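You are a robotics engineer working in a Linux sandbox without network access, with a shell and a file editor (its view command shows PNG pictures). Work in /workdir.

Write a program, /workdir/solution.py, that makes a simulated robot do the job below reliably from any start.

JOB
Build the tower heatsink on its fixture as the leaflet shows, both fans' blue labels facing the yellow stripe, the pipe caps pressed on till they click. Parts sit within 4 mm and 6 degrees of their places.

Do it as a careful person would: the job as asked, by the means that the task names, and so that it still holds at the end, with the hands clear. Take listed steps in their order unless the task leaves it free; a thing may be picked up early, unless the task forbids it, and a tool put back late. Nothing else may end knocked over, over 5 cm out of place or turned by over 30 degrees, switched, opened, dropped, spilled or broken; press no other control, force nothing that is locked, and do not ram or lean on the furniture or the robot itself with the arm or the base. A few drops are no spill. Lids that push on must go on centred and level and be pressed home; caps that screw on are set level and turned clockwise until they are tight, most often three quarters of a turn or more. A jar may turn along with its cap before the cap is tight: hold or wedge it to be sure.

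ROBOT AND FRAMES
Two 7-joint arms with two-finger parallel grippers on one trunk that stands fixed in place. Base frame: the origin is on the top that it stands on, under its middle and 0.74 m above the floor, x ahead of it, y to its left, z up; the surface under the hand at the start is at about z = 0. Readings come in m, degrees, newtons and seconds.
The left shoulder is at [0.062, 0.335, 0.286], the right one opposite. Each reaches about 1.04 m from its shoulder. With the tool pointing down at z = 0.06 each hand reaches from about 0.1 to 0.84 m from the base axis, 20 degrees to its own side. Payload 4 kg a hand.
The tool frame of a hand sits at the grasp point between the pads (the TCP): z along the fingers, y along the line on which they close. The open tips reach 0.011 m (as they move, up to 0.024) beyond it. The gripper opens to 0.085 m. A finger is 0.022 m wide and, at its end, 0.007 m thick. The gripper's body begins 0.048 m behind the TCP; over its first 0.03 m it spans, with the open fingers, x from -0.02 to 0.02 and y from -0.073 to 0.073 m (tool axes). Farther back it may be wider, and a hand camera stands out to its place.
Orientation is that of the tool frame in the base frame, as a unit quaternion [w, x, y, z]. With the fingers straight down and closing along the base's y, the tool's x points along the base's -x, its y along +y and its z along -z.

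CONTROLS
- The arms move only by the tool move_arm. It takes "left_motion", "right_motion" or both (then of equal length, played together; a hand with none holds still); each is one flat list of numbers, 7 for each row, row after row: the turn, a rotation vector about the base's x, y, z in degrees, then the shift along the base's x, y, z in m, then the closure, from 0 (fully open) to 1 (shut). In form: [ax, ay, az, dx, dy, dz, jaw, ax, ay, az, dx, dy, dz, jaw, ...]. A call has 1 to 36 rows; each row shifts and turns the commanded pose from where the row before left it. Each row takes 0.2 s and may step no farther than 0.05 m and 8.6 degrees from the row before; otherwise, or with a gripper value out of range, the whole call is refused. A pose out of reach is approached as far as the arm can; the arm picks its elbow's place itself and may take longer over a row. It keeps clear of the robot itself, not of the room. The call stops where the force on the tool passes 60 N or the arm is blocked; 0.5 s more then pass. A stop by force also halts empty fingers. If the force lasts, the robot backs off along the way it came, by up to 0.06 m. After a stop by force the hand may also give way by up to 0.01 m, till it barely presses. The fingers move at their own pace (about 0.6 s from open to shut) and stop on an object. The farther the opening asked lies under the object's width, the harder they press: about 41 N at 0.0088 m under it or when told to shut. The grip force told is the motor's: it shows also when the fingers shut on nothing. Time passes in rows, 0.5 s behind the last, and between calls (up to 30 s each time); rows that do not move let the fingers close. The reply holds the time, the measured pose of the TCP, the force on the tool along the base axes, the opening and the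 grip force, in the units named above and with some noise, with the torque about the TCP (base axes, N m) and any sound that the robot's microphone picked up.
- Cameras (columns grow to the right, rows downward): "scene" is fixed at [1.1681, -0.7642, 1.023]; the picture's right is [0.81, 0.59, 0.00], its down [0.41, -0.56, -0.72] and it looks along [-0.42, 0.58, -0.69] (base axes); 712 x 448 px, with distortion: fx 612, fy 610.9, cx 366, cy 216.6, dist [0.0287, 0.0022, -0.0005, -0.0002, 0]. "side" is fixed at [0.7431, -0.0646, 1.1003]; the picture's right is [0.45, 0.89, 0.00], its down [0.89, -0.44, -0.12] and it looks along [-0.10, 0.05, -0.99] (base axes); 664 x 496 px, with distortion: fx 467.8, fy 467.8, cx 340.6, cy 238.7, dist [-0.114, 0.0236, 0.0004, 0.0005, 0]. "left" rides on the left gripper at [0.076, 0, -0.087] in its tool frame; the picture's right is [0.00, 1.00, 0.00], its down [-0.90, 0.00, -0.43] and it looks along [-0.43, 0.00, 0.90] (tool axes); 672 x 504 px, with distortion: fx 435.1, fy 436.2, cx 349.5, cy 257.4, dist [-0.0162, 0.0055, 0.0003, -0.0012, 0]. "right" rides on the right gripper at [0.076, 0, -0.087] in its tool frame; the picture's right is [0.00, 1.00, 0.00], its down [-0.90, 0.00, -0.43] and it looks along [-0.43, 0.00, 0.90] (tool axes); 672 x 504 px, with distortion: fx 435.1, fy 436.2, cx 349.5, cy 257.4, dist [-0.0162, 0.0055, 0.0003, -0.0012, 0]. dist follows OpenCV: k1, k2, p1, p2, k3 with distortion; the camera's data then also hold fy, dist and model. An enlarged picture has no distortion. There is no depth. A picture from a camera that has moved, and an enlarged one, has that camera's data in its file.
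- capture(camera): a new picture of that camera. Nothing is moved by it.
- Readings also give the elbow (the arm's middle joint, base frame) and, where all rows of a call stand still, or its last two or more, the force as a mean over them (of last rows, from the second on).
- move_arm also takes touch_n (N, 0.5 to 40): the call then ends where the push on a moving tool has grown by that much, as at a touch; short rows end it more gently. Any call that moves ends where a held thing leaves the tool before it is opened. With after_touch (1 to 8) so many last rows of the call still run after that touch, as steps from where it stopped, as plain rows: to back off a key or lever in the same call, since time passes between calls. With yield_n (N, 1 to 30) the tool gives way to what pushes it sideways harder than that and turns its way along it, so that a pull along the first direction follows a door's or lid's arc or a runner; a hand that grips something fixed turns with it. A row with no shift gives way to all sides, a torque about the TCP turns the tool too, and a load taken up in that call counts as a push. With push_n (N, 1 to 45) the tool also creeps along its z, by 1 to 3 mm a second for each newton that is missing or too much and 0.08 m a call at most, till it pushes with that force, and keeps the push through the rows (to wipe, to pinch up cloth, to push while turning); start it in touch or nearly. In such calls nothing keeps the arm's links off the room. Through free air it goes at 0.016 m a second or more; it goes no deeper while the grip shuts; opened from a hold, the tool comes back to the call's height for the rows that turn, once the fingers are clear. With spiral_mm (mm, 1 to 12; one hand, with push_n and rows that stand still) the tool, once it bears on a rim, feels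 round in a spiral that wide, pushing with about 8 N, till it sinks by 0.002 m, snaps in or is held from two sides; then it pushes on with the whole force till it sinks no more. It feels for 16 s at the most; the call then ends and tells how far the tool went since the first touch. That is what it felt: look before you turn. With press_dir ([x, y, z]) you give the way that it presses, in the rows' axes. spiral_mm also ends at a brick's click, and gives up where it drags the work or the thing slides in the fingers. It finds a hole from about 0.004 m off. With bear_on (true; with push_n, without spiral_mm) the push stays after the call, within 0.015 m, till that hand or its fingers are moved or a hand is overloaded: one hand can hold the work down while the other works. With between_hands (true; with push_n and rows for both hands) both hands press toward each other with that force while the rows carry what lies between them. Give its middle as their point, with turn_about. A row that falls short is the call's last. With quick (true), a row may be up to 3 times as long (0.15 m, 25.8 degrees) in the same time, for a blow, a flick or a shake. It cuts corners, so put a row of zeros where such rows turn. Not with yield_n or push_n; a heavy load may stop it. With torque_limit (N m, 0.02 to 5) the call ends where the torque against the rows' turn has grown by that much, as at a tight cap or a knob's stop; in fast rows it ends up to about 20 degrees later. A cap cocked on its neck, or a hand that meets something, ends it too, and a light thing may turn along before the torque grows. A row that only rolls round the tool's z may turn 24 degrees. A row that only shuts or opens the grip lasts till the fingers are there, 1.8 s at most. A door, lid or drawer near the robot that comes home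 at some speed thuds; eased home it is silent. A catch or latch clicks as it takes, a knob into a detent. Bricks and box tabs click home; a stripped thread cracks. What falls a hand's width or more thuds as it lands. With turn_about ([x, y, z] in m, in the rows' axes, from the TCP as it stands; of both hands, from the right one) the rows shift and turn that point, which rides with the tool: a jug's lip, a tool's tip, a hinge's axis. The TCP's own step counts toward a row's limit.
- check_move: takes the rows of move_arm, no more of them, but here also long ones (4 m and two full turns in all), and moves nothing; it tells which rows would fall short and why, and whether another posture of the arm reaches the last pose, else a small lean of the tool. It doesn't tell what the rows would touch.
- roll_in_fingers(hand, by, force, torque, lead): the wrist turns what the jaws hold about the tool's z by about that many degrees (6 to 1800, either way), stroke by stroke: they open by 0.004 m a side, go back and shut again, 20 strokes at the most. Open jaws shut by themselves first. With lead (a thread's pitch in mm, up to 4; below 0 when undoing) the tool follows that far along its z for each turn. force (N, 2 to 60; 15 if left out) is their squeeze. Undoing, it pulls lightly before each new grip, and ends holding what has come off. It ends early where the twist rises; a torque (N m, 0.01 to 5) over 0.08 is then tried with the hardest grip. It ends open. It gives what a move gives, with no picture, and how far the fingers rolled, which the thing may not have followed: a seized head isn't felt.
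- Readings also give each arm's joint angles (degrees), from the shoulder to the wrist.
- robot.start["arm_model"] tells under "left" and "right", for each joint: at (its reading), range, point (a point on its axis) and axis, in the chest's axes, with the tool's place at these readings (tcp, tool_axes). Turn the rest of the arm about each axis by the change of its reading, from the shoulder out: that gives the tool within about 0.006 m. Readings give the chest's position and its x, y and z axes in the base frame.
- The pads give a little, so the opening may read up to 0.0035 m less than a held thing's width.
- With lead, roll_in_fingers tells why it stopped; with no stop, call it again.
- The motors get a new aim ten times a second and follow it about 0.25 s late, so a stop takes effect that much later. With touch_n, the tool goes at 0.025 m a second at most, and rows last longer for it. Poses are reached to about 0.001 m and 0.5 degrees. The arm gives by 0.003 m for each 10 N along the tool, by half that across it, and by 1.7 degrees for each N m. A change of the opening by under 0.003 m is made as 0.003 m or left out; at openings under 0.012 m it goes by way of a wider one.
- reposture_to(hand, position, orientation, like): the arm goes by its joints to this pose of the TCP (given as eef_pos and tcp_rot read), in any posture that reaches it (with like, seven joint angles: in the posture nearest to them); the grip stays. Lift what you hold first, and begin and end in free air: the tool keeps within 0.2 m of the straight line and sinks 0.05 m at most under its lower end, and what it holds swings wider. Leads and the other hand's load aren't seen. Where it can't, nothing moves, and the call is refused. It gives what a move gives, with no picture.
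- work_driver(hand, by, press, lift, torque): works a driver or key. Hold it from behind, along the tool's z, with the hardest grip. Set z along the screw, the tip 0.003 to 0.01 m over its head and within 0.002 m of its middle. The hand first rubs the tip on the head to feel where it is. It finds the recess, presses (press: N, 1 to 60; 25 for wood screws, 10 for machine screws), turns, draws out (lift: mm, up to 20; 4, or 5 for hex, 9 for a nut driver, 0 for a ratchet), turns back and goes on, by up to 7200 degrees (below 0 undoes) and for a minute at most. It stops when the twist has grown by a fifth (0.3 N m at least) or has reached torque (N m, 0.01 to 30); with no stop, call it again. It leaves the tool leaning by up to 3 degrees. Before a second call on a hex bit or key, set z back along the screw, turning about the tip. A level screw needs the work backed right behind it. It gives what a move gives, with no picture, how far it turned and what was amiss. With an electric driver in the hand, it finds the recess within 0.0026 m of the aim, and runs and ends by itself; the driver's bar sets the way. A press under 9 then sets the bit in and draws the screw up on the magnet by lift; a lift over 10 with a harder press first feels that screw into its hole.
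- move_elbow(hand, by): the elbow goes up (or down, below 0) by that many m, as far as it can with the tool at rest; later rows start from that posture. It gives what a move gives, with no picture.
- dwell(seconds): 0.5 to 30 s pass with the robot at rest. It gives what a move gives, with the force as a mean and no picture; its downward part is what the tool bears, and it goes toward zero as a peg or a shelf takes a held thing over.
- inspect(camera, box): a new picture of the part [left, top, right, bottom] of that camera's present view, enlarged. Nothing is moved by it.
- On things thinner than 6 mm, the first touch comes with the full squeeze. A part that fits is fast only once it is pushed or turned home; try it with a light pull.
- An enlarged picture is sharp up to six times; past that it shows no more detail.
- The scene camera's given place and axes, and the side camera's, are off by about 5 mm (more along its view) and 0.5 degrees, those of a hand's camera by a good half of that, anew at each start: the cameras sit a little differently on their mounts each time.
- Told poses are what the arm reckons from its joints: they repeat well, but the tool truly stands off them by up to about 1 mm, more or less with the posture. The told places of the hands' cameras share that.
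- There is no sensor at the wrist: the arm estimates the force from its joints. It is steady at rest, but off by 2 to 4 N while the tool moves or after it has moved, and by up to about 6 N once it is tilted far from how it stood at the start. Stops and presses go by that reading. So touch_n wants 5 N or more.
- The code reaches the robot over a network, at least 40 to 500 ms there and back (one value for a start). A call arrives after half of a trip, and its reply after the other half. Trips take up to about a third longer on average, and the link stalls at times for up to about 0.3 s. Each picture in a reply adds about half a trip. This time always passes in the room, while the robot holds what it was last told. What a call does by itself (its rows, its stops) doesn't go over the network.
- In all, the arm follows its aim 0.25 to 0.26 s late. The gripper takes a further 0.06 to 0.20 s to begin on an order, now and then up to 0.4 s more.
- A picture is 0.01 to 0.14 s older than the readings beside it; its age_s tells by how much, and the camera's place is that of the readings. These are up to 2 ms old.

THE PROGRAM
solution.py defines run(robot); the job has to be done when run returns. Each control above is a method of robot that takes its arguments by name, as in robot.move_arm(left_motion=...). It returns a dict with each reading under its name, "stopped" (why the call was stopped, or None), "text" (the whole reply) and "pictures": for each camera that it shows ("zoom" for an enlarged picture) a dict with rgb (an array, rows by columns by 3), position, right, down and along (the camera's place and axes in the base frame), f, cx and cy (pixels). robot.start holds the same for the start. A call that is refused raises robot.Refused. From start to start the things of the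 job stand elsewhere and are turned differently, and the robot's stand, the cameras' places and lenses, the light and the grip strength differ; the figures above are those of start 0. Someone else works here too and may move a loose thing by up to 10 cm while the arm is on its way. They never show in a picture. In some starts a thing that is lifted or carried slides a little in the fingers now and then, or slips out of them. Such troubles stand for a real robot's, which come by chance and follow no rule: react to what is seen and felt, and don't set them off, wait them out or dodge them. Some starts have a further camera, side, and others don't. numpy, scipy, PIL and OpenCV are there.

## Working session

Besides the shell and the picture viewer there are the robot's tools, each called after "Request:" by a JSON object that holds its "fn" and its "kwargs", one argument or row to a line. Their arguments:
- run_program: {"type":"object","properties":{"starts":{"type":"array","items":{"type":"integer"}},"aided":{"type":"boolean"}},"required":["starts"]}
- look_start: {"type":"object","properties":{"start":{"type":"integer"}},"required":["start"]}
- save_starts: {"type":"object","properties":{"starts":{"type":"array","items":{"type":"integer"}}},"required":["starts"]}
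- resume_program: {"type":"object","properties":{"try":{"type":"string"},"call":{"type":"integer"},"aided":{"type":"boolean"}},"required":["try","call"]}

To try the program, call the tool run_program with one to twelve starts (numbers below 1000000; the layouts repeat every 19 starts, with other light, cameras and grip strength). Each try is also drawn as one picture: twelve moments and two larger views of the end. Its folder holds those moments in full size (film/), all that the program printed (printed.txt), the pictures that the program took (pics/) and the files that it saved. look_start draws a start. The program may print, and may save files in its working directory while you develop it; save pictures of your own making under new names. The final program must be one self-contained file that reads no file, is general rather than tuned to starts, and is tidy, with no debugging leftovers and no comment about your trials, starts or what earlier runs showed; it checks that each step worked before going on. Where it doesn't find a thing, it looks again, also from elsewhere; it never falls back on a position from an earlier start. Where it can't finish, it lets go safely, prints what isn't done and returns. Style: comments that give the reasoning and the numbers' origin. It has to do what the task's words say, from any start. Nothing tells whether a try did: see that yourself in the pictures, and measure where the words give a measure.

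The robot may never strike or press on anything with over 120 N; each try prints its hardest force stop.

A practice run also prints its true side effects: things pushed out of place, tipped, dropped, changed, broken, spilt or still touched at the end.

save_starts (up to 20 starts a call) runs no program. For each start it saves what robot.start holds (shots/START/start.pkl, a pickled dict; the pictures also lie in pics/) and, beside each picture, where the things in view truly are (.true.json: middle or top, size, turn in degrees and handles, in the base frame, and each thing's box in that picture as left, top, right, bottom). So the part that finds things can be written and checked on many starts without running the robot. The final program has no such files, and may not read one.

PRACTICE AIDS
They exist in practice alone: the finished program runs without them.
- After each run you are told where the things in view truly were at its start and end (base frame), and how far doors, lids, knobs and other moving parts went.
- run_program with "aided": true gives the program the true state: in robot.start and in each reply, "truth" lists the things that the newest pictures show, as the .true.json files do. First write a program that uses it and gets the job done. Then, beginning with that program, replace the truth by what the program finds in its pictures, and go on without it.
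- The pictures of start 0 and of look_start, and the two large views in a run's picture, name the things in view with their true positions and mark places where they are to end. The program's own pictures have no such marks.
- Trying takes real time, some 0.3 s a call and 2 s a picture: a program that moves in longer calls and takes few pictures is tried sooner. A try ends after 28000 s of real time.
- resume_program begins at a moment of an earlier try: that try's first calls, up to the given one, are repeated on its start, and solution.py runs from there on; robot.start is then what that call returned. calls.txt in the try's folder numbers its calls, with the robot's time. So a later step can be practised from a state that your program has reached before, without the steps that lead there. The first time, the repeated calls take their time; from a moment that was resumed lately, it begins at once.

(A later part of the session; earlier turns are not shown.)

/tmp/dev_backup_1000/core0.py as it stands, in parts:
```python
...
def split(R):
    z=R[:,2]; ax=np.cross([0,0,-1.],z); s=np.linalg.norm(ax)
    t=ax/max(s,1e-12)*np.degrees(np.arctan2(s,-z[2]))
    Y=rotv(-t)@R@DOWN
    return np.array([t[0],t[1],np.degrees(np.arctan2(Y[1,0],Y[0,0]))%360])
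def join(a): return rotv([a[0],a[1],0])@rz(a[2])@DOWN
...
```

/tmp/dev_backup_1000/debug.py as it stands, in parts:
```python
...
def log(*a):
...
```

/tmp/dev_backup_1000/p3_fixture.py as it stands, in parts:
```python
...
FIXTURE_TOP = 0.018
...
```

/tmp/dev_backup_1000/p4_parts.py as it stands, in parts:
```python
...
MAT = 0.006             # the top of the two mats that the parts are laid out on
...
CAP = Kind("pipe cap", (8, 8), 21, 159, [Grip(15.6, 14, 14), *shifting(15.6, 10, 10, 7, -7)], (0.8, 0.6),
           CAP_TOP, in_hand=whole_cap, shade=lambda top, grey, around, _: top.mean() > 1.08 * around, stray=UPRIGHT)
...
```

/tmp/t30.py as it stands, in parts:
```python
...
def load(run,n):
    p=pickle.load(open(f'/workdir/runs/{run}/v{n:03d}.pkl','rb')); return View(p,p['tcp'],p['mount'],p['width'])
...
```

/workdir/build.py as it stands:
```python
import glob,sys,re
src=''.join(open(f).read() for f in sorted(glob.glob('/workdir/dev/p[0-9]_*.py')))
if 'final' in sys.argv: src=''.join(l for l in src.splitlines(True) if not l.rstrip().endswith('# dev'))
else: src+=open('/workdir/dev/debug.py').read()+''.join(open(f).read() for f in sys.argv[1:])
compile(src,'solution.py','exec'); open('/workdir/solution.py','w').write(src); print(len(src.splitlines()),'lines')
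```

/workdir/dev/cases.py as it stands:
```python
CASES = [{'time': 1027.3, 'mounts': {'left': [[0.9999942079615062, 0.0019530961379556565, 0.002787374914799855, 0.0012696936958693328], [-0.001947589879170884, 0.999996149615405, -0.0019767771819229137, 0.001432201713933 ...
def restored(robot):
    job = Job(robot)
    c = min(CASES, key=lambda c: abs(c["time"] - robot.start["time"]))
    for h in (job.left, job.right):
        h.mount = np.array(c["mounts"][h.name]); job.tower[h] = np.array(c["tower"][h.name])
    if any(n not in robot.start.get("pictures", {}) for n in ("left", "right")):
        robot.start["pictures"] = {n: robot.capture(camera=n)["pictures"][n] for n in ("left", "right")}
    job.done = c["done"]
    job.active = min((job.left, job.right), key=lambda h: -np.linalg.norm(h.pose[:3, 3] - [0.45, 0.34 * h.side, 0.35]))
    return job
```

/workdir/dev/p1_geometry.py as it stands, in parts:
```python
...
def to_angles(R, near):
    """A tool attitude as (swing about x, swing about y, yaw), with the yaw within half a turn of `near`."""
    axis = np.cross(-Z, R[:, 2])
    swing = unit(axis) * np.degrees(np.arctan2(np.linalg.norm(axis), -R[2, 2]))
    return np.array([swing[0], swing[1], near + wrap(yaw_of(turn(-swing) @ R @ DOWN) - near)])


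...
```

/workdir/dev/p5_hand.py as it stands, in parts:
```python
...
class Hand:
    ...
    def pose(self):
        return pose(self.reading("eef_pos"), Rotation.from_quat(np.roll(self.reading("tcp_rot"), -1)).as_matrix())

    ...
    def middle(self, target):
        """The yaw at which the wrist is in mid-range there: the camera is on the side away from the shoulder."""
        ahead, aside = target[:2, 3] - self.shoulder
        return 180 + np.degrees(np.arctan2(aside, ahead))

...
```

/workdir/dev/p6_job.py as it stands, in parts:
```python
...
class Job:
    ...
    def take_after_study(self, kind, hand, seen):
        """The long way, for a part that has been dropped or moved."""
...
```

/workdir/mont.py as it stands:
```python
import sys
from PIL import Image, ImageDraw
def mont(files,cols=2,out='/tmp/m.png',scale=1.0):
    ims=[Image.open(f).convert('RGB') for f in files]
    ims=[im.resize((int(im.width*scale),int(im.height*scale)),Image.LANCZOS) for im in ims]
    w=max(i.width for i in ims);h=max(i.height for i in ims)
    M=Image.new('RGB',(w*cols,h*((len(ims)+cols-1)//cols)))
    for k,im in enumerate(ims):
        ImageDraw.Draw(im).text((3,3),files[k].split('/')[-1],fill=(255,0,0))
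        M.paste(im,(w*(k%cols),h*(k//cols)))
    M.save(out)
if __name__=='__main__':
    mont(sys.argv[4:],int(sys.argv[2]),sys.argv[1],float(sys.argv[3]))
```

```bash
cd /workdir && cp old/final_093.py solution.py; cat runs/094_start178/printed.txt; grep -n -- "----" runs/094_start178/log.txt; awk '/---- spring bracket|---- bracket/{f=1} f' runs/094_start178/log.txt | cut -c1-260
```

```text
33:---- base block [0, 0, 0] 105.7
59:---- heat pipe [0, 33, 0] 152.2
86:---- heat pipe [0, 11, 0] 197.9
109:---- heat pipe [0, -11, 0] 235.6
132:---- heat pipe [0, -33, 0] 274.1
156:---- spring bracket [0, 0, 0] 313.7
186:---- fan cradle [0, 0, 0] 373.8
---- spring bracket [0, 0, 0] 313.7
      mv r 320.1 [ 523.3 -290.8  339.1] d [ 0.9 -0.5  0.5] F [ 2.4  0.6 -0.6] w 85.3 q [  6   4  -1 102   4  49  -9]  
survey spring bracket [19. 64.] [ 561.2 -195.    17.7   -0.    -0.    -0. ] q 0.92/0.75
survey spring bracket [19. 64.] [ 561.3 -217.    17.6   -0.     0.     0. ] q 0.55/0.08
survey spring bracket [19. 64.] [ 459.8 -373.4   17.     0.    -0.    -0.6] q 0.50/0.09
survey spring bracket [19. 64.] [ 561.3 -172.9   17.4   -0.    -0.    -0. ] q 0.53/0.00
      mv r 328.4 [ 561.4 -254.3  225.2] d [ 0.2 -0.9  0.2] F [ 2.2  1.4 -0.7] w 85.3 q [-26  38 -22  84 -27  68 110]  
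      mv r 333.4 [ 561.7 -253.8  126.7] d [ 0.5 -0.4  0.5] F [1.9 1.2 0.2] w 85.3 q [-26  46 -22  90 -26  56 116] {'touch_n': 10} 
close spring bracket [ 560.7 -195.2   16.9   -0.    -0.    -0. ] q 0.93/0.88 #37
      mv r 337.8 [ 561.8 -254.1   51.8] d [ 1.2 -0.6  1.4] F [ 3.1  1.5 -0.2] w 52.4 q [-26  54 -22  92 -27  48 122] {'touch_n': 10} 
close spring bracket [ 560.3 -195.1   16.8   -0.    -0.    -0.1] q 0.93/0.75 #38
      mv r 339.2 [ 561.8 -254.2   51.9] d [ 1.6 -0.8  1.6] F [ 3.   1.5 -0.2] w 52.4 q [-26  54 -22  92 -27  48 122]  
      mv r 340.2 [ 560.4 -253.4   50.8] d [0.2 0.  0.5] F [ 2.9  1.4 -0.7] w 52.4 q [-26  54 -22  92 -27  48 122]  
      mv r 342.1 [ 560.4 -253.3   32.4] d [0.2 0.2 0.1] F [ 2.6  3.2 -0.5] w 52.4 q [-26  56 -22  92 -27  46 123] {'touch_n': 9} 
      mv r 343.7 [ 560.6 -253.4   32.4] d [0.4 0.1 0.1] F [ 2.8  3.4 -0.5] w 38.1 q [-26  56 -22  92 -27  46 123]  
      mv r 345.3 [ 560.1 -253.2   62.6] d [-0.1  0.3  0.3] F [ 1.4  1.  -3.6] w 38.1 q [-26  53 -22  92 -27  49 121]  
      mv r 349.4 [550.3 -58.1 200.6] d [-0.   0.4 -0.1] F [ 2.3  2.  -1.2] w 38.1 q [ -6  38 -25  90 -30  50  96]  
held spring bracket [ 0.2 -0.4 -0.3 -0.  -0.1  0.1] q 0.84/0.62 #39
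      mv r 351.0 [551.6 -58.  200.2] d [ 0.9  0.7 -0.2] F [ 2.8  2.1 -0.7] w 38.1 q [ -6  38 -25  90 -30  50  96]  
      mv r 352.0 [550.5 -59.2 201.1] d [-0.2 -0.5  0.7] F [ 2.9  1.9 -1.5] w 38.1 q [ -7  38 -25  90 -30  50  96]  
      mv r 355.9 [550.5 -58.8 180.1] d [-0.2 -0.1 -0.3] F [ 2.5  1.7 -1. ] w 38.1 q [ -7  40 -25  91 -30  47  98] {'touch_n': 7} 
entry False 120.0 [ 2.5  1.7 -1. ]
      mv r 363.7 [550.6 -58.9  75.9] d [-0.1 -0.2 12.5] F [ 2.3  2.7 -2. ] w 38.1 q [ -8  52 -28  95 -31  35 106] {'touch_n': 7} 
      mv r 365.1 [550.5 -58.6  64.7] d [-0.2  0.1  1.3] F [ 1.8  2.3 -1.6] w 38.1 q [ -8  53 -28  95 -31  33 107] {'touch_n': 7} 
      mv r 368.4 [551.  -58.7  60.2] d [0.3 0.  7.4] F [ 1.1  2.8 -0.4] w 38.1 q [ -8  54 -28  95 -31  32 108] {'touch_n': 6} ["stopped in row 14 (right hand): the force on the tool changed by as much as was asked; the commanded pose now lies on the row's line
seat True 0.2 [ 1.1  2.8 -0.4] [ 0.2  0.1  0.2  0.4 -0.1  0.1]
      mv r 370.1 [550.9 -58.7  60.1] d [-0.1  0.  -0.1] F [ 1.2  2.7 -1. ] w 52.4 q [ -8  54 -28  95 -31  32 108]  
      mv r 372.3 [550.9 -58.9 244.8] d [ 0.  -0.2 -0.2] F [ 1.7  2.4 -0.3] w 52.4 q [ -8  35 -27  87 -28  55  91]  
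      mv r 373.8 [579.9 -58.7 244.8] d [-1.   0.  -0.2] F [ 1.1  1.2 -0.2] w 85.3 q [ -5  38 -24  80 -27  58  90]  
seated spring bracket [0.7 0.  0.1 0.1 0.1 0. ] q 0.70/0.62 #40
---- fan cradle [0, 0, 0] 373.8
      mv r 381.0 [ 522.1 -290.   338.7] d [-0.3  0.3  0.1] F [ 0.4  1.1 -0.9] w 85.3 q [ 10   4   4 101   2  50  -7]  
survey fan cradle [52. 52.] [ 446.5 -189.7   33.1   -0.    -0.    -0.1] q 0.92/0.96
survey fan cradle [52. 52.] [ 446.5 -167.7   32.9   -0.    -0.    -0.1] q 0.80/0.45
survey fan cradle [52. 52.] [ 446.6 -145.8   32.9   -0.    -0.   179.7] q 0.72/0.43
survey fan cradle [52. 52.] [ 446.4 -211.7   33.    -0.    -0.    -0.1] q 0.58/0.08
      mv r 389.2 [ 446.1 -223.5  224.4] d [-0.3  0.2 -0.6] F [1.9 1.3 1. ] w 85.3 q [-17  22  -9 108 -36  62 119]  
      mv r 393.6 [ 446.7 -223.1  141.3] d [ 0.3  0.6 -0.3] F [ 1.5  3.1 -1.9] w 85.3 q [-17  30 -10 114 -40  50 129] {'touch_n': 10} 
close fan cradle [ 445.7 -189.9   33.    -0.    -0.    -0.1] q 1.00/1.00 #42
      mv r 398.0 [ 444.9 -223.1   66.6] d [-0.7  0.8  0.1] F [1.7 1.5 0.3] w 54.3 q [-19  40 -12 117 -45  39 139] {'touch_n': 10} 
close fan cradle [ 445.3 -190.    32.7   -0.    -0.1   -0. ] q 1.00/1.00 #43
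      mv r 399.4 [ 444.2 -223.4   65.7] d [-1.1  0.6 -0.5] F [ 1.4  1.5 -0.2] w 54.3 q [-19  41 -12 117 -45  39 139]  
      mv r 400.4 [ 444.3 -223.4   65.7] d [-1.   0.6 -0.5] F [ 1.4  1.5 -0.1] w 54.3 q [-19  41 -12 117 -45  39 139]  
      mv r 401.4 [ 445.5 -224.2   66.8] d [ 0.2 -0.2  0.6] F [ 0.5  0.9 -1.4] w 54.3 q [-19  40 -12 117 -45  39 139]  
      mv r 403.1 [ 445.5 -223.9   49.2] d [0.2 0.1 0.5] F [1.7 1.1 0.4] w 54.3 q [-19  43 -13 117 -46  37 141] {'touch_n': 9} 
      mv r 404.9 [ 445.5 -224.1   49.2] d [ 0.2 -0.1  0.5] F [ 2.1  1.4 -0.2] w 44.0 q [-20  43 -13 117 -46  36 141]  
      mv r 406.4 [ 445.3 -223.8   79.2] d [0.  0.2 0.5] F [ 2.2  1.  -0.3] w 44.0 q [-19  39 -12 117 -44  40 137]  
      mv r 410.6 [550.7 -33.9 226.2] d [0.2 0.2 0.6] F [ 2.3  2.6 -1.6] w 44.0 q [  7  34 -10  86 -34  56  93]  
held fan cradle [ 0.1 -0.3 -0.1 -0.1 -0.   0.1] q 1.00/1.00 #44
      mv r 411.9 [550.7 -34.  226.3] d [-0.1  0.2  0.8] F [ 2.2  2.7 -1.6] w 44.0 q [  7  34 -10  86 -34  56  93]  
      mv r 415.9 [551.  -34.1 205.5] d [0.2 0.1 0. ] F [ 1.   1.8 -1.8] w 44.0 q [  7  36 -11  87 -35  54  95] {'touch_n': 7} 
entry False 116.9 [ 1.   1.8 -1.8]
      mv r 423.7 [550.9 -34.4  97.7] d [ 0.1 -0.2  6.1] F [ 1.9  0.9 -1.7] w 44.0 q [  4  46 -15  93 -38  40 105] {'touch_n': 7} 
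      mv r 424.7 [550.7 -34.5  91.5] d [-0.1 -0.3 -0.1] F [ 1.3  3.1 -0.7] w 44.0 q [  4  47 -15  93 -38  39 105] {'touch_n': 7} 
      mv r 427.6 [550.9 -34.   88.3] d [0.1 0.2 5.6] F [0.  2.  0.7] w 44.0 q [  4  47 -15  93 -38  39 106] {'touch_n': 6} ["stopped in row 12 (right hand): the force on the tool changed by as much as was asked; the commanded pose now lies on the row's line, a
seat True -0.1 [0.  2.  0.7] [ 0.2  0.2 -0.1  0.1 -0.  -0.2]
      mv r 429.4 [550.9 -34.   88.3] d [0. 0. 0.] F [0.1 2.1 0.2] w 54.0 q [  4  47 -15  93 -38  39 106]  
      mv r 431.4 [550.9 -34.8 244.8] d [ 0.  -0.8 -0.2] F [ 0.4  2.3 -0.7] w 54.0 q [  6  33 -13  84 -32  58  90]  
      mv r 433.1 [551.  -34.8 244.7] d [ 0.1 -0.8 -0.3] F [ 1.3  2.  -1.2] w 85.3 q [  6  34 -12  83 -32  58  90]  
seated fan cradle [ 0.7 -0.1  0.1 -0.  -0.1 -0.1] q 0.96/0.88 #45
```

```bash
cd /workdir && python3 - <<'EOF'
for s in (178,177):
    L=[l.split() for l in open(f'runs/093_start{s}/calls.txt')]
    out=[];prev=0
    for n,t,_,c in L:
        t=float(t)
        k={'move_arm':'m','inspect':'I','capture':'C','reposture_to':'R'}.get(c,c)
        if k in 'CR': out.append(f"\n[{n}@{t:.0f}]{k}")
        else: out.append(k+(f"{t-prev:.0f}" if k=='m' else ''))
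        prev=t
    print(s,' '.join(out)); print()
EOF
```

```text
178 m1 m1 
[3@10]R m1 m1 
[6@21]R m4 
[8@25]C m6 m2 I m5 m2 I m5 m2 I m2 m2 I m3 m2 I m3 m2 I m2 
[28@68]R m5 m2 I m5 m2 I m5 m2 I m2 m2 I m3 m2 I m3 m2 I m6 
[48@110]C m7 m4 I m4 I m1 m3 m2 m2 m5 I m1 m3 m2 m2 m2 m2 I m6 
[68@156]C m6 I m2 m2 I m1 m1 m4 m2 m2 m6 
[80@183]C m2 m4 m1 m3 m2 m1 m2 I m4 I m2 m2 I m1 m4 m2 m2 m6 
[99@220]C m2 m4 m1 m3 m2 m1 m2 I m4 I m2 m2 I m1 m4 m2 m2 m5 
[118@256]C m1 m1 m4 m1 m3 m2 m1 m2 I m4 I m2 m2 I m1 m1 m4 m2 m2 m6 
[139@296]C m1 m4 m1 m3 m2 m1 m2 I m6 
[149@317]C m8 m5 I m4 
[154@334]C m1 m1 m2 m2 m2 m4 
[161@346]C m2 m4 m8 m1 m3 m2 m2 m2 I m7 
[172@376]C m8 m4 I m4 I m1 m1 m1 m2 m2 m2 m4 I m1 m4 m8 m1 m2 m2 m2 m2 I m2 
[196@433]R m3 
[198@435]C m8 m5 I m4 I m1 m1 m2 m2 m2 m5 I m1 m4 m6 m2 m17 m1 m2 m2 m1 I m4 m5 I m4 I m1 m1 m1 m1 m2 m2 m2 m6 I m1 m4 m6 m3 m2 m2 m2 I m3 m5 I m4 I m1 m1 m1 m2 m2 m2 m4 I m1 m4 m4 m3 m2 m2 m2 I m3 m5 I m4 I m1 m2 m2 m2 m4 I m1 m4 m4 m4 m2 m2 m2 I m3 m5 I m4 I m1 m2 m2 m2 m4 I m1 m4 m3 m3 m2 m2 m2 I m6 
[303@677]C m4 m3 I m4 I m1 m1 m1 m3 m2 m2 m5 I m1 m4 m1 m2 m1 m3 m2 m2 m1 I m4 m3 I m4 I m1 m1 m3 m2 m2 m5 I m2 m1 m4 m1 m2 m1 m4 m2 m2 m1 I m2 
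[351@770]R m3 
[353@772]C m7 m5 I m4 I m1 m2 m2 m2 m5 I m1 m4 m2 m3 m2 m1 m2 I m6 
[374@821]C m7 m4 I m4 I m1 m1 m2 m2 m2 m5 I m1 m4 m1 m3 m2 m1 m2 m1 m1 m4 m2 m2 m2 m2 m2 m3 m1 m2 I m5 m4 I m4 I m1 m3 m2 m2 m6 I m1 m1 m4 m1 m3 m2 m1 m2 m1 m4 m2 m2 m2 m2 m2 m2 m3 m1 m2 I m4 m4 I m4 I m1 m3 m2 m2 m5 I m1 m4 m1 m3 m2 m1 m2 m1 m4 m2 m2 m2 m2 m2 m3 m1 m2 I m4 m4 I m4 I m1 m2 I m5 I m5 I m8 m2 m1 m1 m1 m1 m1 m1 I m1 m1 m1 I m3 m3 m1 I m7 m4 I m1 m2 I m5 I m5 I m8 
[506@1088]C m7 m4 I m4 I m1 m3 m2 m2 m5 I m1 m4 m1 m3 m2 m1 m2 m1 m4 m2 m2 m2 m2 m2 m2 m3 m1 m2 I m1 m1 m1 
[540@1157]R

177 m2 m1 
[3@11]R m2 m2 
[6@22]R m4 
[8@26]C m7 m2 I m5 m2 I m5 m2 I m2 m2 I m3 m2 I m3 m2 I m2 
[28@72]R m5 m2 I m5 m2 I m5 m2 I m3 m2 I m3 m2 I m3 m2 I m6 
[48@117]C m7 m4 I m4 I m2 m3 m2 m2 m5 I m1 m3 m3 m2 m2 m2 I m6 
[68@168]C m7 I m2 m2 I m2 m4 m2 m2 m6 
[79@195]C m2 m4 m1 m3 m2 m2 m2 I m4 I m2 m2 I m2 m4 m2 m2 m6 
[98@235]C m2 m4 m1 m3 m2 m2 m2 I m5 I m2 m2 I m2 m4 m2 m2 m6 
[117@276]C m2 m4 m1 m3 m2 m2 m2 I m4 I m2 m2 I m2 m4 m2 m2 m6 
[136@316]C m2 m4 m1 m3 m2 m2 m2 I m6 
[146@338]C m8 m5 I m4 
[151@357]C m2 m2 m2 m2 m4 
[157@368]C m2 m1 m4 m8 m1 m3 m2 m2 m2 I m7 
[169@400]C m8 m4 I m4 I m2 m1 m1 m2 m2 m2 m4 I m2 m4 m8 m1 m3 m2 m2 m2 I m2 
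[193@462]R m2 
[195@464]C m8 m5 I m4 I m2 m1 m2 m2 m2 m5 I m2 m1 m4 m6 m2 m17 m1 m2 m2 m2 I m4 m5 I m5 I m2 m1 m2 m2 m2 m6 I m1 m4 m6 m2 m2 m2 m2 I m3 m5 I m5 I m2 m1 m1 m2 m2 m2 m4 I m1 m4 m5 m3 m2 m2 m2 I m3 m5 I m5 I m2 m2 m2 m2 m4 I m2 m4 m4 m3 m2 m2 m2 I m3 m5 I m5 I m2 m1 m2 m2 m2 m4 I m1 m4 m3 m3 m2 m2 m2 I m7 
[300@723]C m4 m3 I m5 I m2 m1 m4 m2 m2 m6 I m1 m4 m1 m2 m1 m4 m2 m2 m2 I m4 
[324@773]C m4 m3 I m5 I m2 m1 m4 m2 m2 m5 I m2 m4 m1 m2 m1 m4 m2 m2 m2 I m2 
[348@824]R m3 
[350@827]C m7 m5 I m4 I m2 m2 m2 m2 m5 I m2 m4 m2 m3 m2 m2 m2 I m6 
[371@879]C m7 m4 I m5 I m2 m1 m3 m2 m2 m5 I m1 m4 m1 m3 m2 m1 m2 m1 m4 m2 m2 m2 m2 m2 m2 m3 m1 m2 I m4 m4 I m5 I m2 m3 m2 m2 m5 I m1 m4 m1 m3 m2 m1 m2 m1 m4 m2 m2 m2 m2 m2 m2 m2 m3 m1 m2 I m4 m5 I m5 I m2 m3 m2 m2 m5 I m1 m4 m1 m3 m2 m1 m2 m1 m1 m4 m2 m2 m2 m2 m2 m3 m1 m2 I m4 m4 I m5 I m2 m1 m3 m2 m2 m5 I m2 m4 m1 m3 m2 m1 m2 m1 m4 m2 m2 m2 m2 m3 m1 m2 I m2 m2 m2 
[496@1144]R
```

```bash
cd /workdir && sed -n 462,512p runs/093_start178/calls.txt | tr '\n' ';'; ls runs/093_start178/pics | tail -50 | grep png | tr '\n' ' '; sed -n '/def grasp/,/def close_on/p' dev/p6_job.py
```

```text
462 997.7 s move_arm;463 998.8 s move_arm;464 1000.8 s move_arm;465 1000.9 s inspect;466 1004.4 s move_arm;467 1008.7 s move_arm;468 1008.8 s inspect;469 1013.3 s move_arm;470 1013.3 s inspect;471 1014.4 s move_arm;472 1016.8 s move_arm;473 1016.8 s inspect;474 1022.0 s move_arm;475 1022.1 s inspect;476 1027.3 s move_arm;477 1027.3 s inspect;478 1035.5 s move_arm;479 1037.0 s move_arm;480 1038.0 s move_arm;481 1038.9 s move_arm;482 1039.7 s move_arm;483 1041.1 s move_arm;484 1042.3 s move_arm;485 1043.2 s move_arm;486 1043.3 s inspect;487 1044.5 s move_arm;488 1045.8 s move_arm;489 1046.6 s move_arm;490 1046.6 s inspect;491 1050.0 s move_arm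;492 1052.9 s move_arm;493 1053.9 s move_arm;494 1054.0 s inspect;495 1061.4 s move_arm;496 1065.7 s move_arm;497 1065.8 s inspect;498 1066.7 s move_arm;499 1069.2 s move_arm;500 1069.3 s inspect;501 1074.5 s move_arm;502 1074.6 s inspect;503 1079.8 s move_arm;504 1079.9 s inspect;505 1088.2 s move_arm;506 1088.2 s capture;507 1094.9 s move_arm;508 1099.3 s move_arm;509 1099.4 s inspect;510 1103.9 s move_arm;511 1104.0 s inspect;512 1105.2 s move_arm;457_zoom.png 459_zoom.png 466_zoom.png 486_zoom.png 489_zoom.png 491_zoom.png 498_zoom.png 516_zoom.png 520_zoom.png 522_zoom.png 525_zoom.png 527_zoom.png 529_zoom.png 538_zoom.png 542_zoom.png 546_zoom.png 550_zoom.png 553_zoom.png 555_zoom.png 557_zoom.png 559_right.png 562_zoom.png 564_zoom.png 570_zoom.png 590_zoom.png     def grasp(self, kind, hand, seen, agree):
        """Takes a part, unless a last look from just above finds it more than `agree` off or
        something is in the fingers' way at every grip."""
        for part, grip, tool in self.holds(kind, hand, seen):
            back = part[:3, 2] * (grip.depth + 0.015)
            if not hand.reach(shifted(part @ tool, back), grip.opening):
                log("not reached", six(hand.pose), six(part @ tool))  # dev
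                continue
            fit, _ = self.spot(kind, hand, part)
            again = fit.pose
            there = kind is LYING_PIPE or kind.matches(fit, 0.8)        # the fingers hide some of it, or most of a pipe
            if not there or np.linalg.norm(again[:3, 3] - part[:3, 3]) > agree:
                return False
            hand.settle(shifted(again @ tool, back))
            if hand.feel(again @ tool, 3 * MM, 9) and hand.offset(again @ tool)[0] > grip.short:
                log("touched at pick", six(hand.pose), six(again @ tool))  # dev
                hand.go(shifted(hand.pose, back), step=5 * MM)
                continue
            self.close_on(kind, hand, again, grip, tool)
            return True
        return False

    def close_on(self, kind, hand, part, grip, tool):
```

View /workdir/runs/093_start178/film/10_1009s.png

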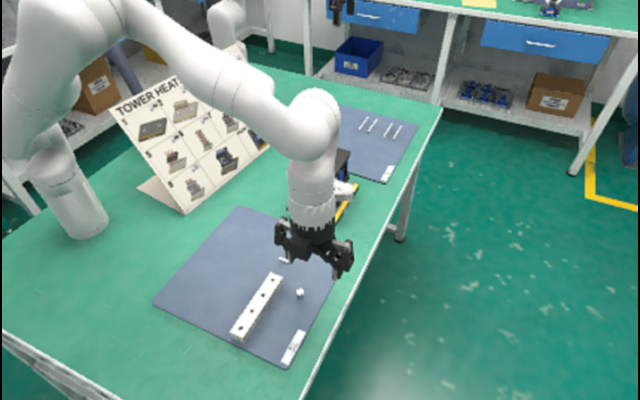

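```bash
cd /workdir && cat > /tmp/mk2.py <<'EOF'
import pickle,sys
# usage: staterun done time
C=[]
for a in sys.argv[1:]:
    run,done,t=a.split(':')
    S=pickle.load(open(f'/workdir/runs/{run}/state.pkl','rb'))
    C.append(dict(S[-1],time=float(t),done=int(done)))
open('/workdir/dev/cases.py','w').write('\nCASES = '+repr(C)+'''
def restored(robot):
    job = Job(robot)
    c = min(CASES, key=lambda c: abs(c["time"] - robot.start["time"]))
    for h in (job.left, job.right):
        h.mount = np.array(c["mounts"][h.name]); job.tower[h] = np.array(c["tower"][h.name])
        h.yaw = to_angles(h.pose[:3, :3], h.middle(h.pose))[2]
    if any(n not in robot.start.get("pictures", {}) for n in ("left", "right")):
        robot.start["pictures"] = {n: robot.capture(camera=n)["pictures"][n] for n in ("left", "right")}
    job.done = c["done"]
    job.active = min((job.left, job.right), key=lambda h: -np.linalg.norm(h.pose[:3, 3] - [0.45, 0.34 * h.side, 0.35]))
    return job
''')
EOF
python3 /tmp/mk2.py 094_start178:18:1000.8
cat > /tmp/lastcap.py <<'EOF'


def run(robot):
    job = restored(robot)
    job.known[CAP] = [pose(np.array([0.635, -0.41, 0.0245]))]
    job.known[CAP][0][2, 3] = job.tower[job.right][2, 3] - FIXTURE_TOP + MAT + CAP.height
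    try:
        hand = job.right
        seen = job.known[CAP][0]
        log("---- study")
        print(job.take_after_study(CAP, hand, seen))
    except Trouble as t:
        log("FAILED", t); print("FAILED", t)
EOF
python3 build.py dev/cases.py /tmp/lastcap.py; grep -n "^MAT\|^FIXTURE_TOP\|^RAILS" dev/*.py; python3 mont.py /tmp/m178.png 4 0.5 runs/093_start178/pics/{516,520,522,525,527,529,538,542,546,550,553,555}_zoom.png
```

```text
1662 lines
dev/p3_fixture.py:5:FIXTURE_TOP = 0.018
dev/p4_parts.py:8:MAT = 0.006             # the top of the two mats that the parts are laid out on
dev/p4_parts.py:9:RAILS = 0.014           # the top of the two rails that hold the thin bracket off its mat
```

View /tmp/m178.png

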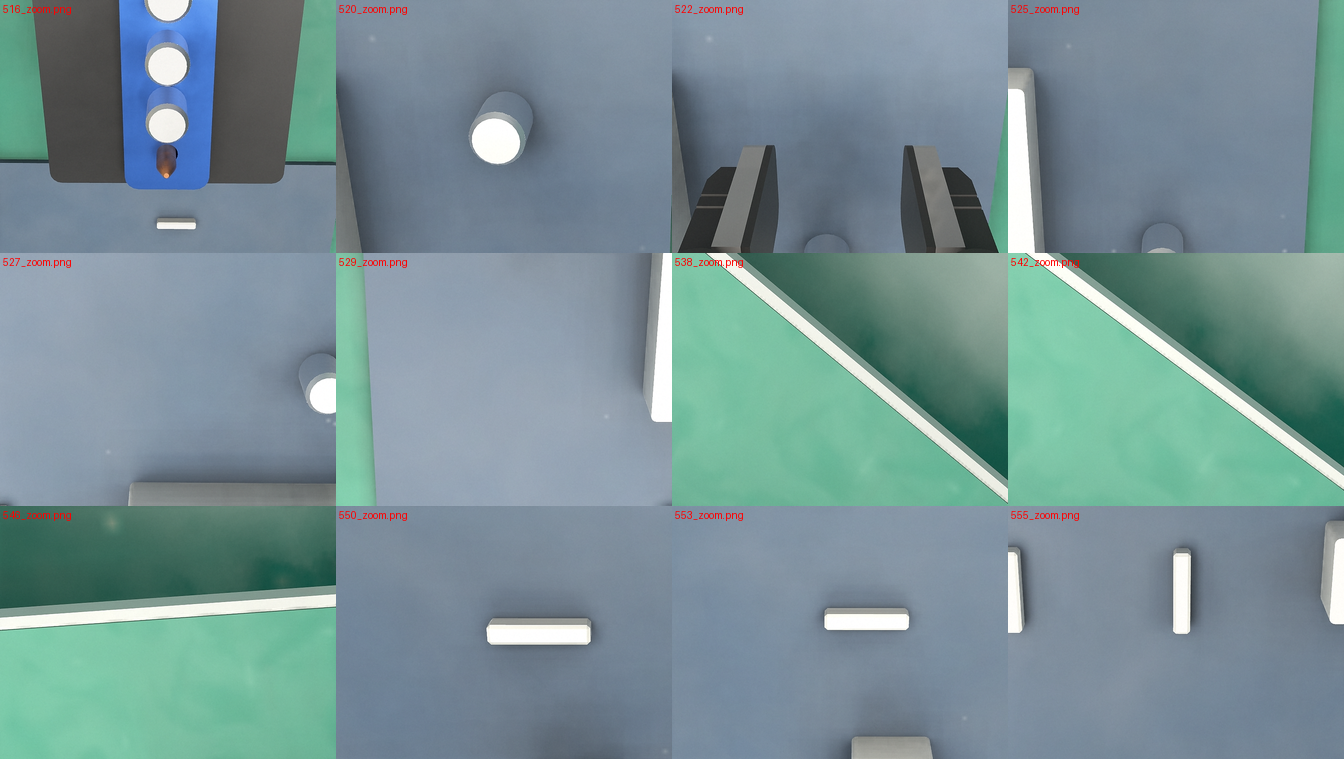

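```bash
cd /workdir && cp old/final_093.py solution.py; cat runs/093_start172/printed.txt; cat > /tmp/calls.py <<'EOF'
import sys
for s in sys.argv[1:]:
    L=[l.split() for l in open(f'/workdir/runs/{s}/calls.txt')]
    out=[];prev=0
    for n,t,_,c in L:
        t=float(t)
        k={'move_arm':'m','inspect':'I','capture':'C','reposture_to':'R'}.get(c,c)
        if k in 'CR': out.append(f"\n[{n}@{t:.0f}]{k}")
        elif k=='I': out.append(f"I{n}")
        else: out.append(k+(f"{t-prev:.0f}" if k=='m' else ''))
        prev=t
    print(s,' '.join(out)); print()
EOF
python3 /tmp/calls.py 093_start172 | tail -42 | cut -c1-900
```

```text
Setback: the fin pack slipped out of the fingers
Setback: the fin pack slipped out of the fingers
Not finished: no loose fin pack was found that could be taken.  Not built in: fin pack, fan, fan, top cover, pipe cap, pipe cap, pipe cap, pipe cap
093_start172 m1 m1 
[3@10]R m2 m1 
[6@22]R m4 
[8@26]C m7 m2 I11 m5 m2 I14 m5 m2 I17 m2 m2 I20 m3 m2 I23 m3 m2 I26 m2 
[28@71]R m5 m2 I31 m5 m2 I34 m5 m2 I37 m2 m2 I40 m3 m2 I43 m3 m2 I46 m6 
[48@116]C m7 m4 I51 m4 I53 m1 m1 m3 m2 m2 m5 I60 m1 m3 m3 m2 m2 m2 I67 m6 
[69@165]C m7 I71 m2 m2 I74 m1 m4 m2 m2 m6 
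[80@192]C m2 m4 m1 m3 m2 m2 m2 I88 m4 I90 m2 m2 I93 m1 m4 m2 m2 m6 
[99@231]C m2 m1 m4 m1 m3 m2 m1 m2 I108 m4 I110 m2 m2 I113 m1 m1 m4 m2 m2 m6 
[120@272]C m2 m4 m1 m3 m2 m2 m2 I128 m5 I130 m2 m2 I133 m2 m4 m2 m2 m6 
[139@312]C m2 m4 m1 m3 m2 m2 m2 I147 m6 
[149@334]C m8 m5 I152 m4 
[154@352]C m1 m2 m2 m2 m4 
[160@363]C m2 m4 m8 m1 m2 m2 m2 m2 I169 m7 
[171@394]C m8 m4 I174 m4 I176 m1 m4 I179 m5 I181 m5 I183 m12 I185 I186 m3 
[188@443]C m8 m4 I191 m4 I193 m2 m2 m2 m2 m4 I199 m1 m4 m8 m1 m3 m2 m2 m2 I208 m2 
[210@501]R m2 
[212@504]C m8 m5 I215 m4 I217 m2 m2 m2 m2 m2 m1 m2 m6 
[226@541]C m8 m5 I229 m4 I231 m2 m1 m1 m2 m2 m2 m4 I239 m1 m4 m6 m2 m17 m1 m3 m2 m1 I249 m3 m5 I252 m4 I254 m1 m1 m1 m2 m2 m2 m2 m2 m2 m6 
[265@645]C m8 m5 I268 m4 I270 m1 m2 m2 m2 m4 I276 m1 m4 m6 m3 m2 m2 m2 I284 m7 
[286@700]C m8 m5 I289 m4 I291 m2 m1 m2 m2 m2 m5 I298 m1 m4 m5 m3 m2 m2 m2 I306 m4 m5 I309 m4 I311 m2 m2 m2 m2 m6 I317 m1 m4 m3 m4 m2 m2 m2 I325 m5 m5 I328 m1 m3 m1 I332 m5 m1 I335 m5 m1 I338 m12 m2 m5 I342 m1 m3 m1 I346 m5 m1 I349 m5 m1 I352 m10 
[354@870]C m6 I356 I357 I358 I359 I360 I361 I362 m2 m6 I365 m5 I367 m5 I369 m5 m2 
[372@913]R m5 I374 m5 I376 m5 I378 m5 m8 m2 I382 m5 I384 m5 I386 m4 m8 m2 I390 m5 I392 m5 I394 m10 
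[396@991]C m6 I398 I399 I400 I401 I402 I403 I404 I405 I406 m2 m6 I409 m5 I411 m5 I413 m4 m8 m2 I417 m5 I419 m5 I421 m4 m8 m2 I425 m5 I427 m5 I429 m5 m8 m2 I433 m5 I435 m5 I437 m10 
[439@1109]C m5 I441 I442 I443 I444 I445 I446 I447 m2 m6 I450 m8 m2 I453 m8 m4 I456 m4 m4 I459 m5 I461 m5 I463 m6 
[465@1180]R m1 m3 I468 m5 I470 m4 I472 m6 
[474@1204]R m1 m5 I477 m5 I479 m5 I481 m10 
[483@1231]C m6 I485 I486 I487 I488 I489 I490 I491 I492 m2 m6 I495 m5 I497 m5 I499 m4 m8 m2 I503 m6 I505 m5 I507 m4 m8 m2 I511 m8 m2 I514 m4 I516 m8 
[518@1325]C m5 I520 I521 I522 I523 m2 m6 I526 m5 I528 m5 I530 m6 
[532@1362]R m2 
[534@1365]C m6 I536 I537 I538 I539 I540 I541 I542 I543 I544 m2 m6 I547 m5 I549 m5 I551 m5 m8 m2 I555 m5 I557 m5 I559 m5 m8 m2 I563 m5 I565 m5 I567 m5 m8 m2 I571 m5 I573 m5 I575 m10 
[577@1483]C m6 I579 I580 I581 I582 I583 I584 I585 I586 m2 m6 I589 m5 I591 m5 I593 m5 m8 m2 I597 m5 I599 m5 I601 m5 m8 m2 I605 m5 I607 m6 I609 m5 m8 m2 I613 m5 I615 m5 I617 m5 m2 m1 
[621@1604]R
```

View /workdir/runs/093_start172/film.png

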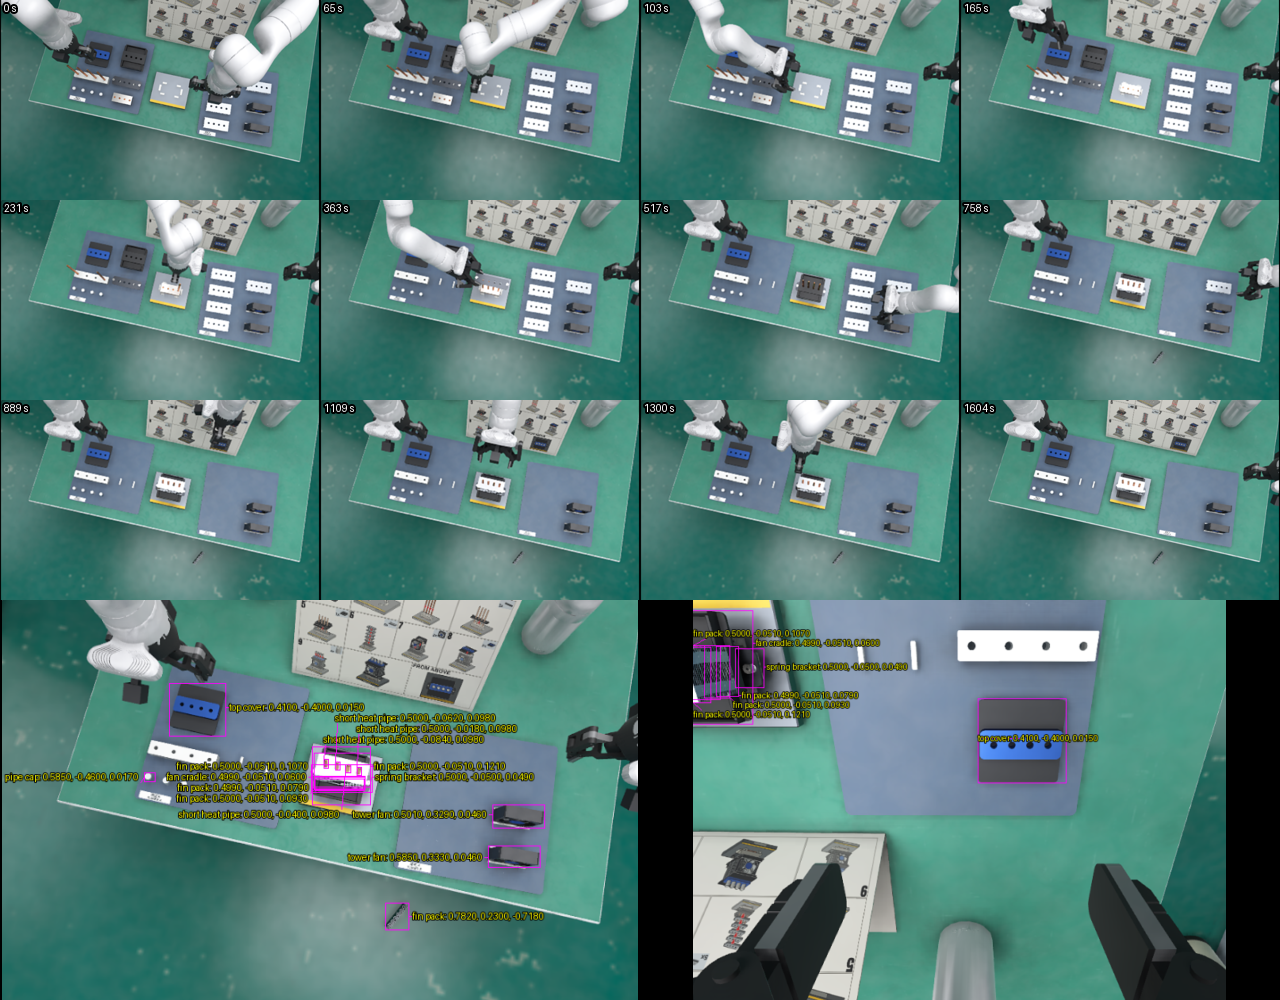

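```bash
cd /workdir && ls runs/093_start172/pics/*.png | awk -F/ '{print $4}' | sed -n 40,75p | tr '\n' ' '; ls runs/093_start172/pics/*_left.png; sed -n 217,226p runs/093_start172/calls.txt;  sed -n 254,266p runs/093_start172/calls.txt
```

```text
183_right.png 187_zoom.png 189_right.png 196_right.png 206_zoom.png 208_right.png 212_zoom.png 214_zoom.png 217_zoom.png 219_zoom.png 221_zoom.png 224_zoom.png 225_zoom.png 227_right.png 230_zoom.png 232_zoom.png 239_zoom.png 249_zoom.png 253_left.png 257_zoom.png 259_zoom.png 268_left.png 272_zoom.png 274_zoom.png 282_zoom.png 294_zoom.png 297_zoom.png 299_zoom.png 311_left.png 314_zoom.png 316_zoom.png 322_zoom.png 331_zoom.png 333_left.png 336_zoom.png 339_zoom.png runs/093_start172/pics/000_left.png
runs/093_start172/pics/010_left.png
runs/093_start172/pics/253_left.png
runs/093_start172/pics/268_left.png
runs/093_start172/pics/311_left.png
runs/093_start172/pics/333_left.png
runs/093_start172/pics/405_left.png
runs/093_start172/pics/449_left.png
runs/093_start172/pics/495_left.png
runs/093_start172/pics/541_left.png
runs/093_start172/pics/577_left.png
217 521.3 s inspect
218 522.8 s move_arm
219 525.0 s move_arm
220 526.7 s move_arm
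221 528.3 s move_arm
222 530.7 s move_arm
223 532.0 s move_arm
224 534.2 s move_arm
225 540.7 s move_arm
226 540.8 s capture
254 623.8 s inspect
255 625.2 s move_arm
256 626.2 s move_arm
257 627.3 s move_arm
258 629.5 s move_arm
259 631.4 s move_arm
260 633.1 s move_arm
261 634.8 s move_arm
262 636.4 s move_arm
263 638.5 s move_arm
264 644.7 s move_arm
265 644.9 s capture
266 652.5 s move_arm
```

```bash
cd /workdir && python3 mont.py /tmp/m172.png 3 0.66 runs/093_start172/pics/{253_left,259_zoom,268_left,297_zoom,299_zoom,311_left}.png
```

```text
(no output)
```

View /tmp/m172.png

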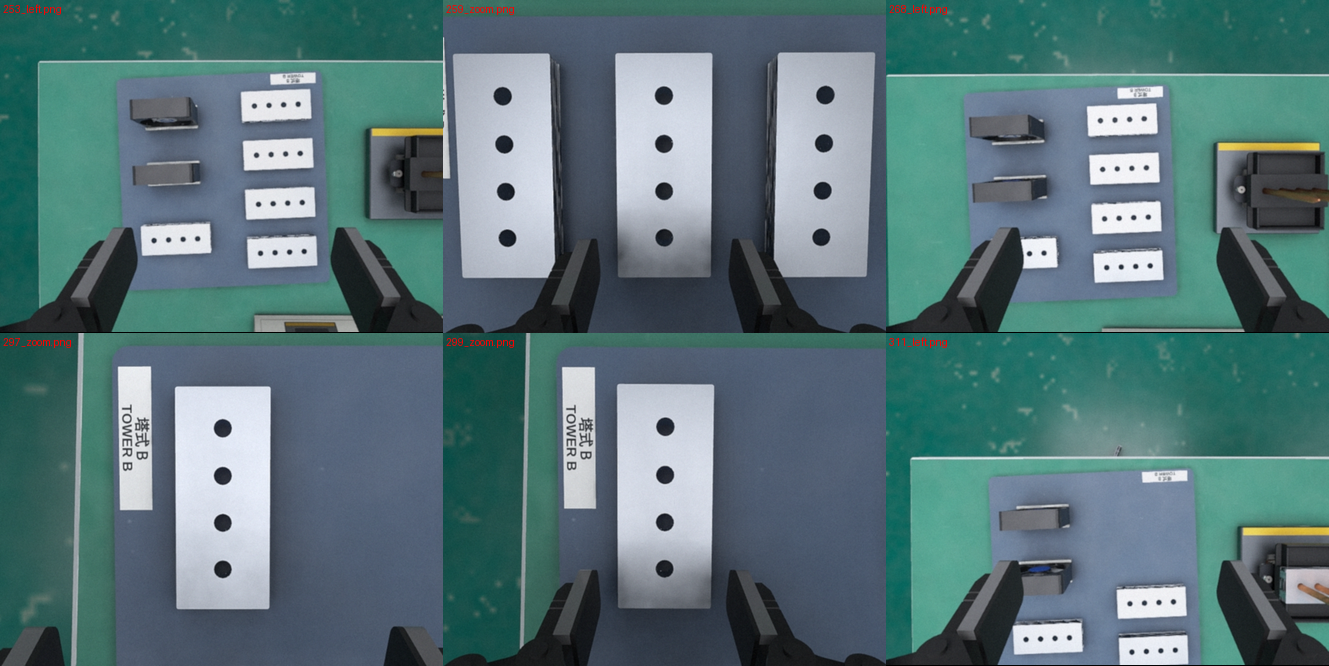

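```bash
cd /workdir && cat runs/093_start171/printed.txt; python3 /tmp/calls.py 093_start171 | tail -9 | cut -c1-1200; ls runs/093_start171/pics/*.png | awk -F/ '{print $4}' | tail -42 | tr '\n' ' '; echo; cat runs/093_start173/printed.txt; python3 /tmp/calls.py 093_start173 | tail -14 | cut -c1-1200
```

```text
Setback: the pipe cap had to be set down for a better grip
The heatsink is built.
[200@472]C m8 m5 I203 m4 I205 m2 m1 m2 m2 m2 m5 I212 m1 m1 m1 m4 m7 m2 m17 m1 m2 m2 m2 I224 m4 m5 I227 m4 I229 m2 m1 m1 m2 m2 m2 m6 I237 m2 m4 m2 m2 m1 I243 m2 m1 m4 m6 m3 m2 m2 m2 I252 m3 m5 I255 m4 I257 m2 m1 m2 m2 m2 m4 I264 m2 m4 m5 m3 m2 m2 m2 I272 m3 m5 I275 m4 I277 m2 m2 m2 m2 m5 I283 m1 m4 m4 m3 m2 m2 m2 I291 m3 m5 I294 m4 I296 m2 m1 m2 m2 m2 m5 I303 m1 m4 m3 m3 m2 m2 m2 I311 m7 
[313@745]C m4 m3 I316 m5 I318 m2 m4 m2 m2 m6 I324 m1 m5 m1 m2 m1 m4 m2 m2 m2 I334 m5 m3 I337 m5 I339 m2 m4 m2 m2 m6 I345 m2 m4 m1 m2 m1 m4 m2 m2 m2 I355 m2 
[357@842]R m2 
[359@845]C m7 m5 I362 m4 I364 m2 m2 m2 m2 m5 I370 m1 m1 m4 m2 m3 m2 m2 m2 I379 m6 
[381@899]C m7 m5 I384 m5 I386 m1 m2 I389 m5 I391 m5 I393 m10 m2 m4 I397 m5 I399 m2 m3 m2 m2 m5 I405 m1 m4 m1 m4 m2 m1 m2 m1 m1 m4 m2 m2 m2 m2 m2 m2 m3 m1 m2 I425 m4 m4 I428 m5 I430 m2 m1 m1 m3 m2 m2 m5 I438 m1 m4 m1 m3 m2 m1 m2 m1 m4 m2 m2 m2 m2 m2 m2 m3 m1 m2 I457 m4 m4 I460 m5 I462 m2 m1 m3 m2 m2 m5 I469 m1 m1 m4 m1 m3 m2 m1 m2 m1 m4 m2 m2 m2 m2 m2 m3 m1 m2 I488 m6 
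[490@1139]C m7 m4 I493 m5 I495 m2 m3 m2 m6 m8 I501 m2 m1 m1 m2 m2 m4 m8 I509 m2 m1 m1 m2 m2 m6 m8 I517 m2 m1 m2 m2 m4 m8 I524 m2 m1 m2 m2 m6 m8 I531 m2 m1 m2 m2 m4 m8 I538 m2 m1 m2 m2 m6 m8 I545 m2 m2 m2 m4 m8 I551 m2 m1 m1 m2 m2 m6 m8 I559 m2 m2 m2 m2 m6 m8 m5 m2 m3 m3 m2 m6 
[572@1380]C m1 m6 I575 m6 I577 m5 I579 m10 m2 m8 I583 m2 m1 m3 m2 m2 m4 I590 m2 m4 m1 m3 m2 m1 m2 m1 m4 m2 m2 m2 m2 m2 m3 m1 m2 I608 m2 m2 m2 
[612@1476]R

409_right.png 412_zoom.png 414_zoom.png 421_zoom.png 430_zoom.png 432_right.png 435_zoom.png 437_zoom.png 440_zoom.png 443_zoom.png 445_zoom.png 449_zoom.png 451_zoom.png 457_zoom.png 478_zoom.png 481_zoom.png 483_zoom.png 492_zoom.png 511_zoom.png 514_zoom.png 517_zoom.png 524_zoom.png 543_zoom.png 545_right.png 549_zoom.png 551_zoom.png 557_zoom.png 565_zoom.png 574_zoom.png 581_zoom.png 588_zoom.png 596_zoom.png 603_zoom.png 609_zoom.png 617_zoom.png 631_right.png 634_zoom.png 636_zoom.png 638_zoom.png 643_zoom.png 650_zoom.png 668_zoom.png 
Setback: the top cover slipped out of the fingers
Setback: the right arm was held up (out of reach)
Setback: the right arm was held up (out of reach)
Setback: the top cover had to be set down for a better grip
The heatsink is built.
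[543@1484]C m8 m5 I546 m2 m3 I549 m6 I551 m6 I553 m14 I555 I556 I557 I558 I559 I560 I561 I562 I563 I564 I565 I566 I567 I568 I569 I570 I571 I572 I573 I574 I575 I576 m2 m7 I579 m6 I581 m6 I583 m4 m8 m2 I587 m6 I589 m6 I591 m7 m8 m2 m2 I596 m6 m2 I599 m6 m2 I602 m7 m8 m2 m2 I607 m6 m2 I610 m6 m2 I613 m12 
[615@1701]C m9 I617 I618 I619 I620 I621 I622 I623 I624 I625 I626 I627 I628 I629 I630 I631 I632 I633 I634 I635 I636 I637 m2 m6 m2 I641 m6 m2 I644 m6 m2 I647 m12 
[649@1786]C m2 
[651@1794]R m5 m5 I654 m2 m3 I657 m6 I659 m6 I661 m8 
[663@1836]R m4 I665 I666 I667 I668 I669 I670 I671 I672 I673 I674 I675 m3 
[677@1867]R m1 m6 m2 I681 m6 m2 I684 m6 m2 I687 m7 
[689@1905]R m3 
[691@1909]C m2 
[693@1914]R m5 m5 I696 m2 m3 I699 m6 I701 m6 I703 m5 
[705@1953]R m5 m5 I708 m1 m3 I711 m6 I713 m6 I715 m11 m2 m5 I719 m2 m3 I722 m6 I724 m6 I726 m11 m2 m5 I730 m2 m3 I733 m6 I735 m6 I737 m16 I739 I740 I741 I742 I743 I744 I745 I746 I747 I748 I749 I750 I751 I752 I753 I754 I755 I756 I757 I758 I759 I760 m2 m1 
[763@2114]R m6 I765 m8 m2 I768 m4 I770 m8 
[772@2144]C m2 m7 I775 m6 I777 m6 I779 m11 m2 m5 I783 m1 m3 I786 m6 I788 m6 I790 m11 m2 m5 I794 m2 m3 I797 m6 I799 m6 I801 m13 I803 I804 I805 I806 I807 I808 I809 I810 I811 I812 I813 I814 I815 I816 I817 I818 m2 m6 m2 I822 m6 m2 I825 m6 m2 I828 m9 m8 m1 I832 m2 m1 m2 m2 m2 m8 m4 I840 m2 m4 m3 m2 m2 m5 m2 m4 m2 m2 m2 m2 m2 m3 m2 m2 I857 m2 m2 m2 
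[861@2396]R
```

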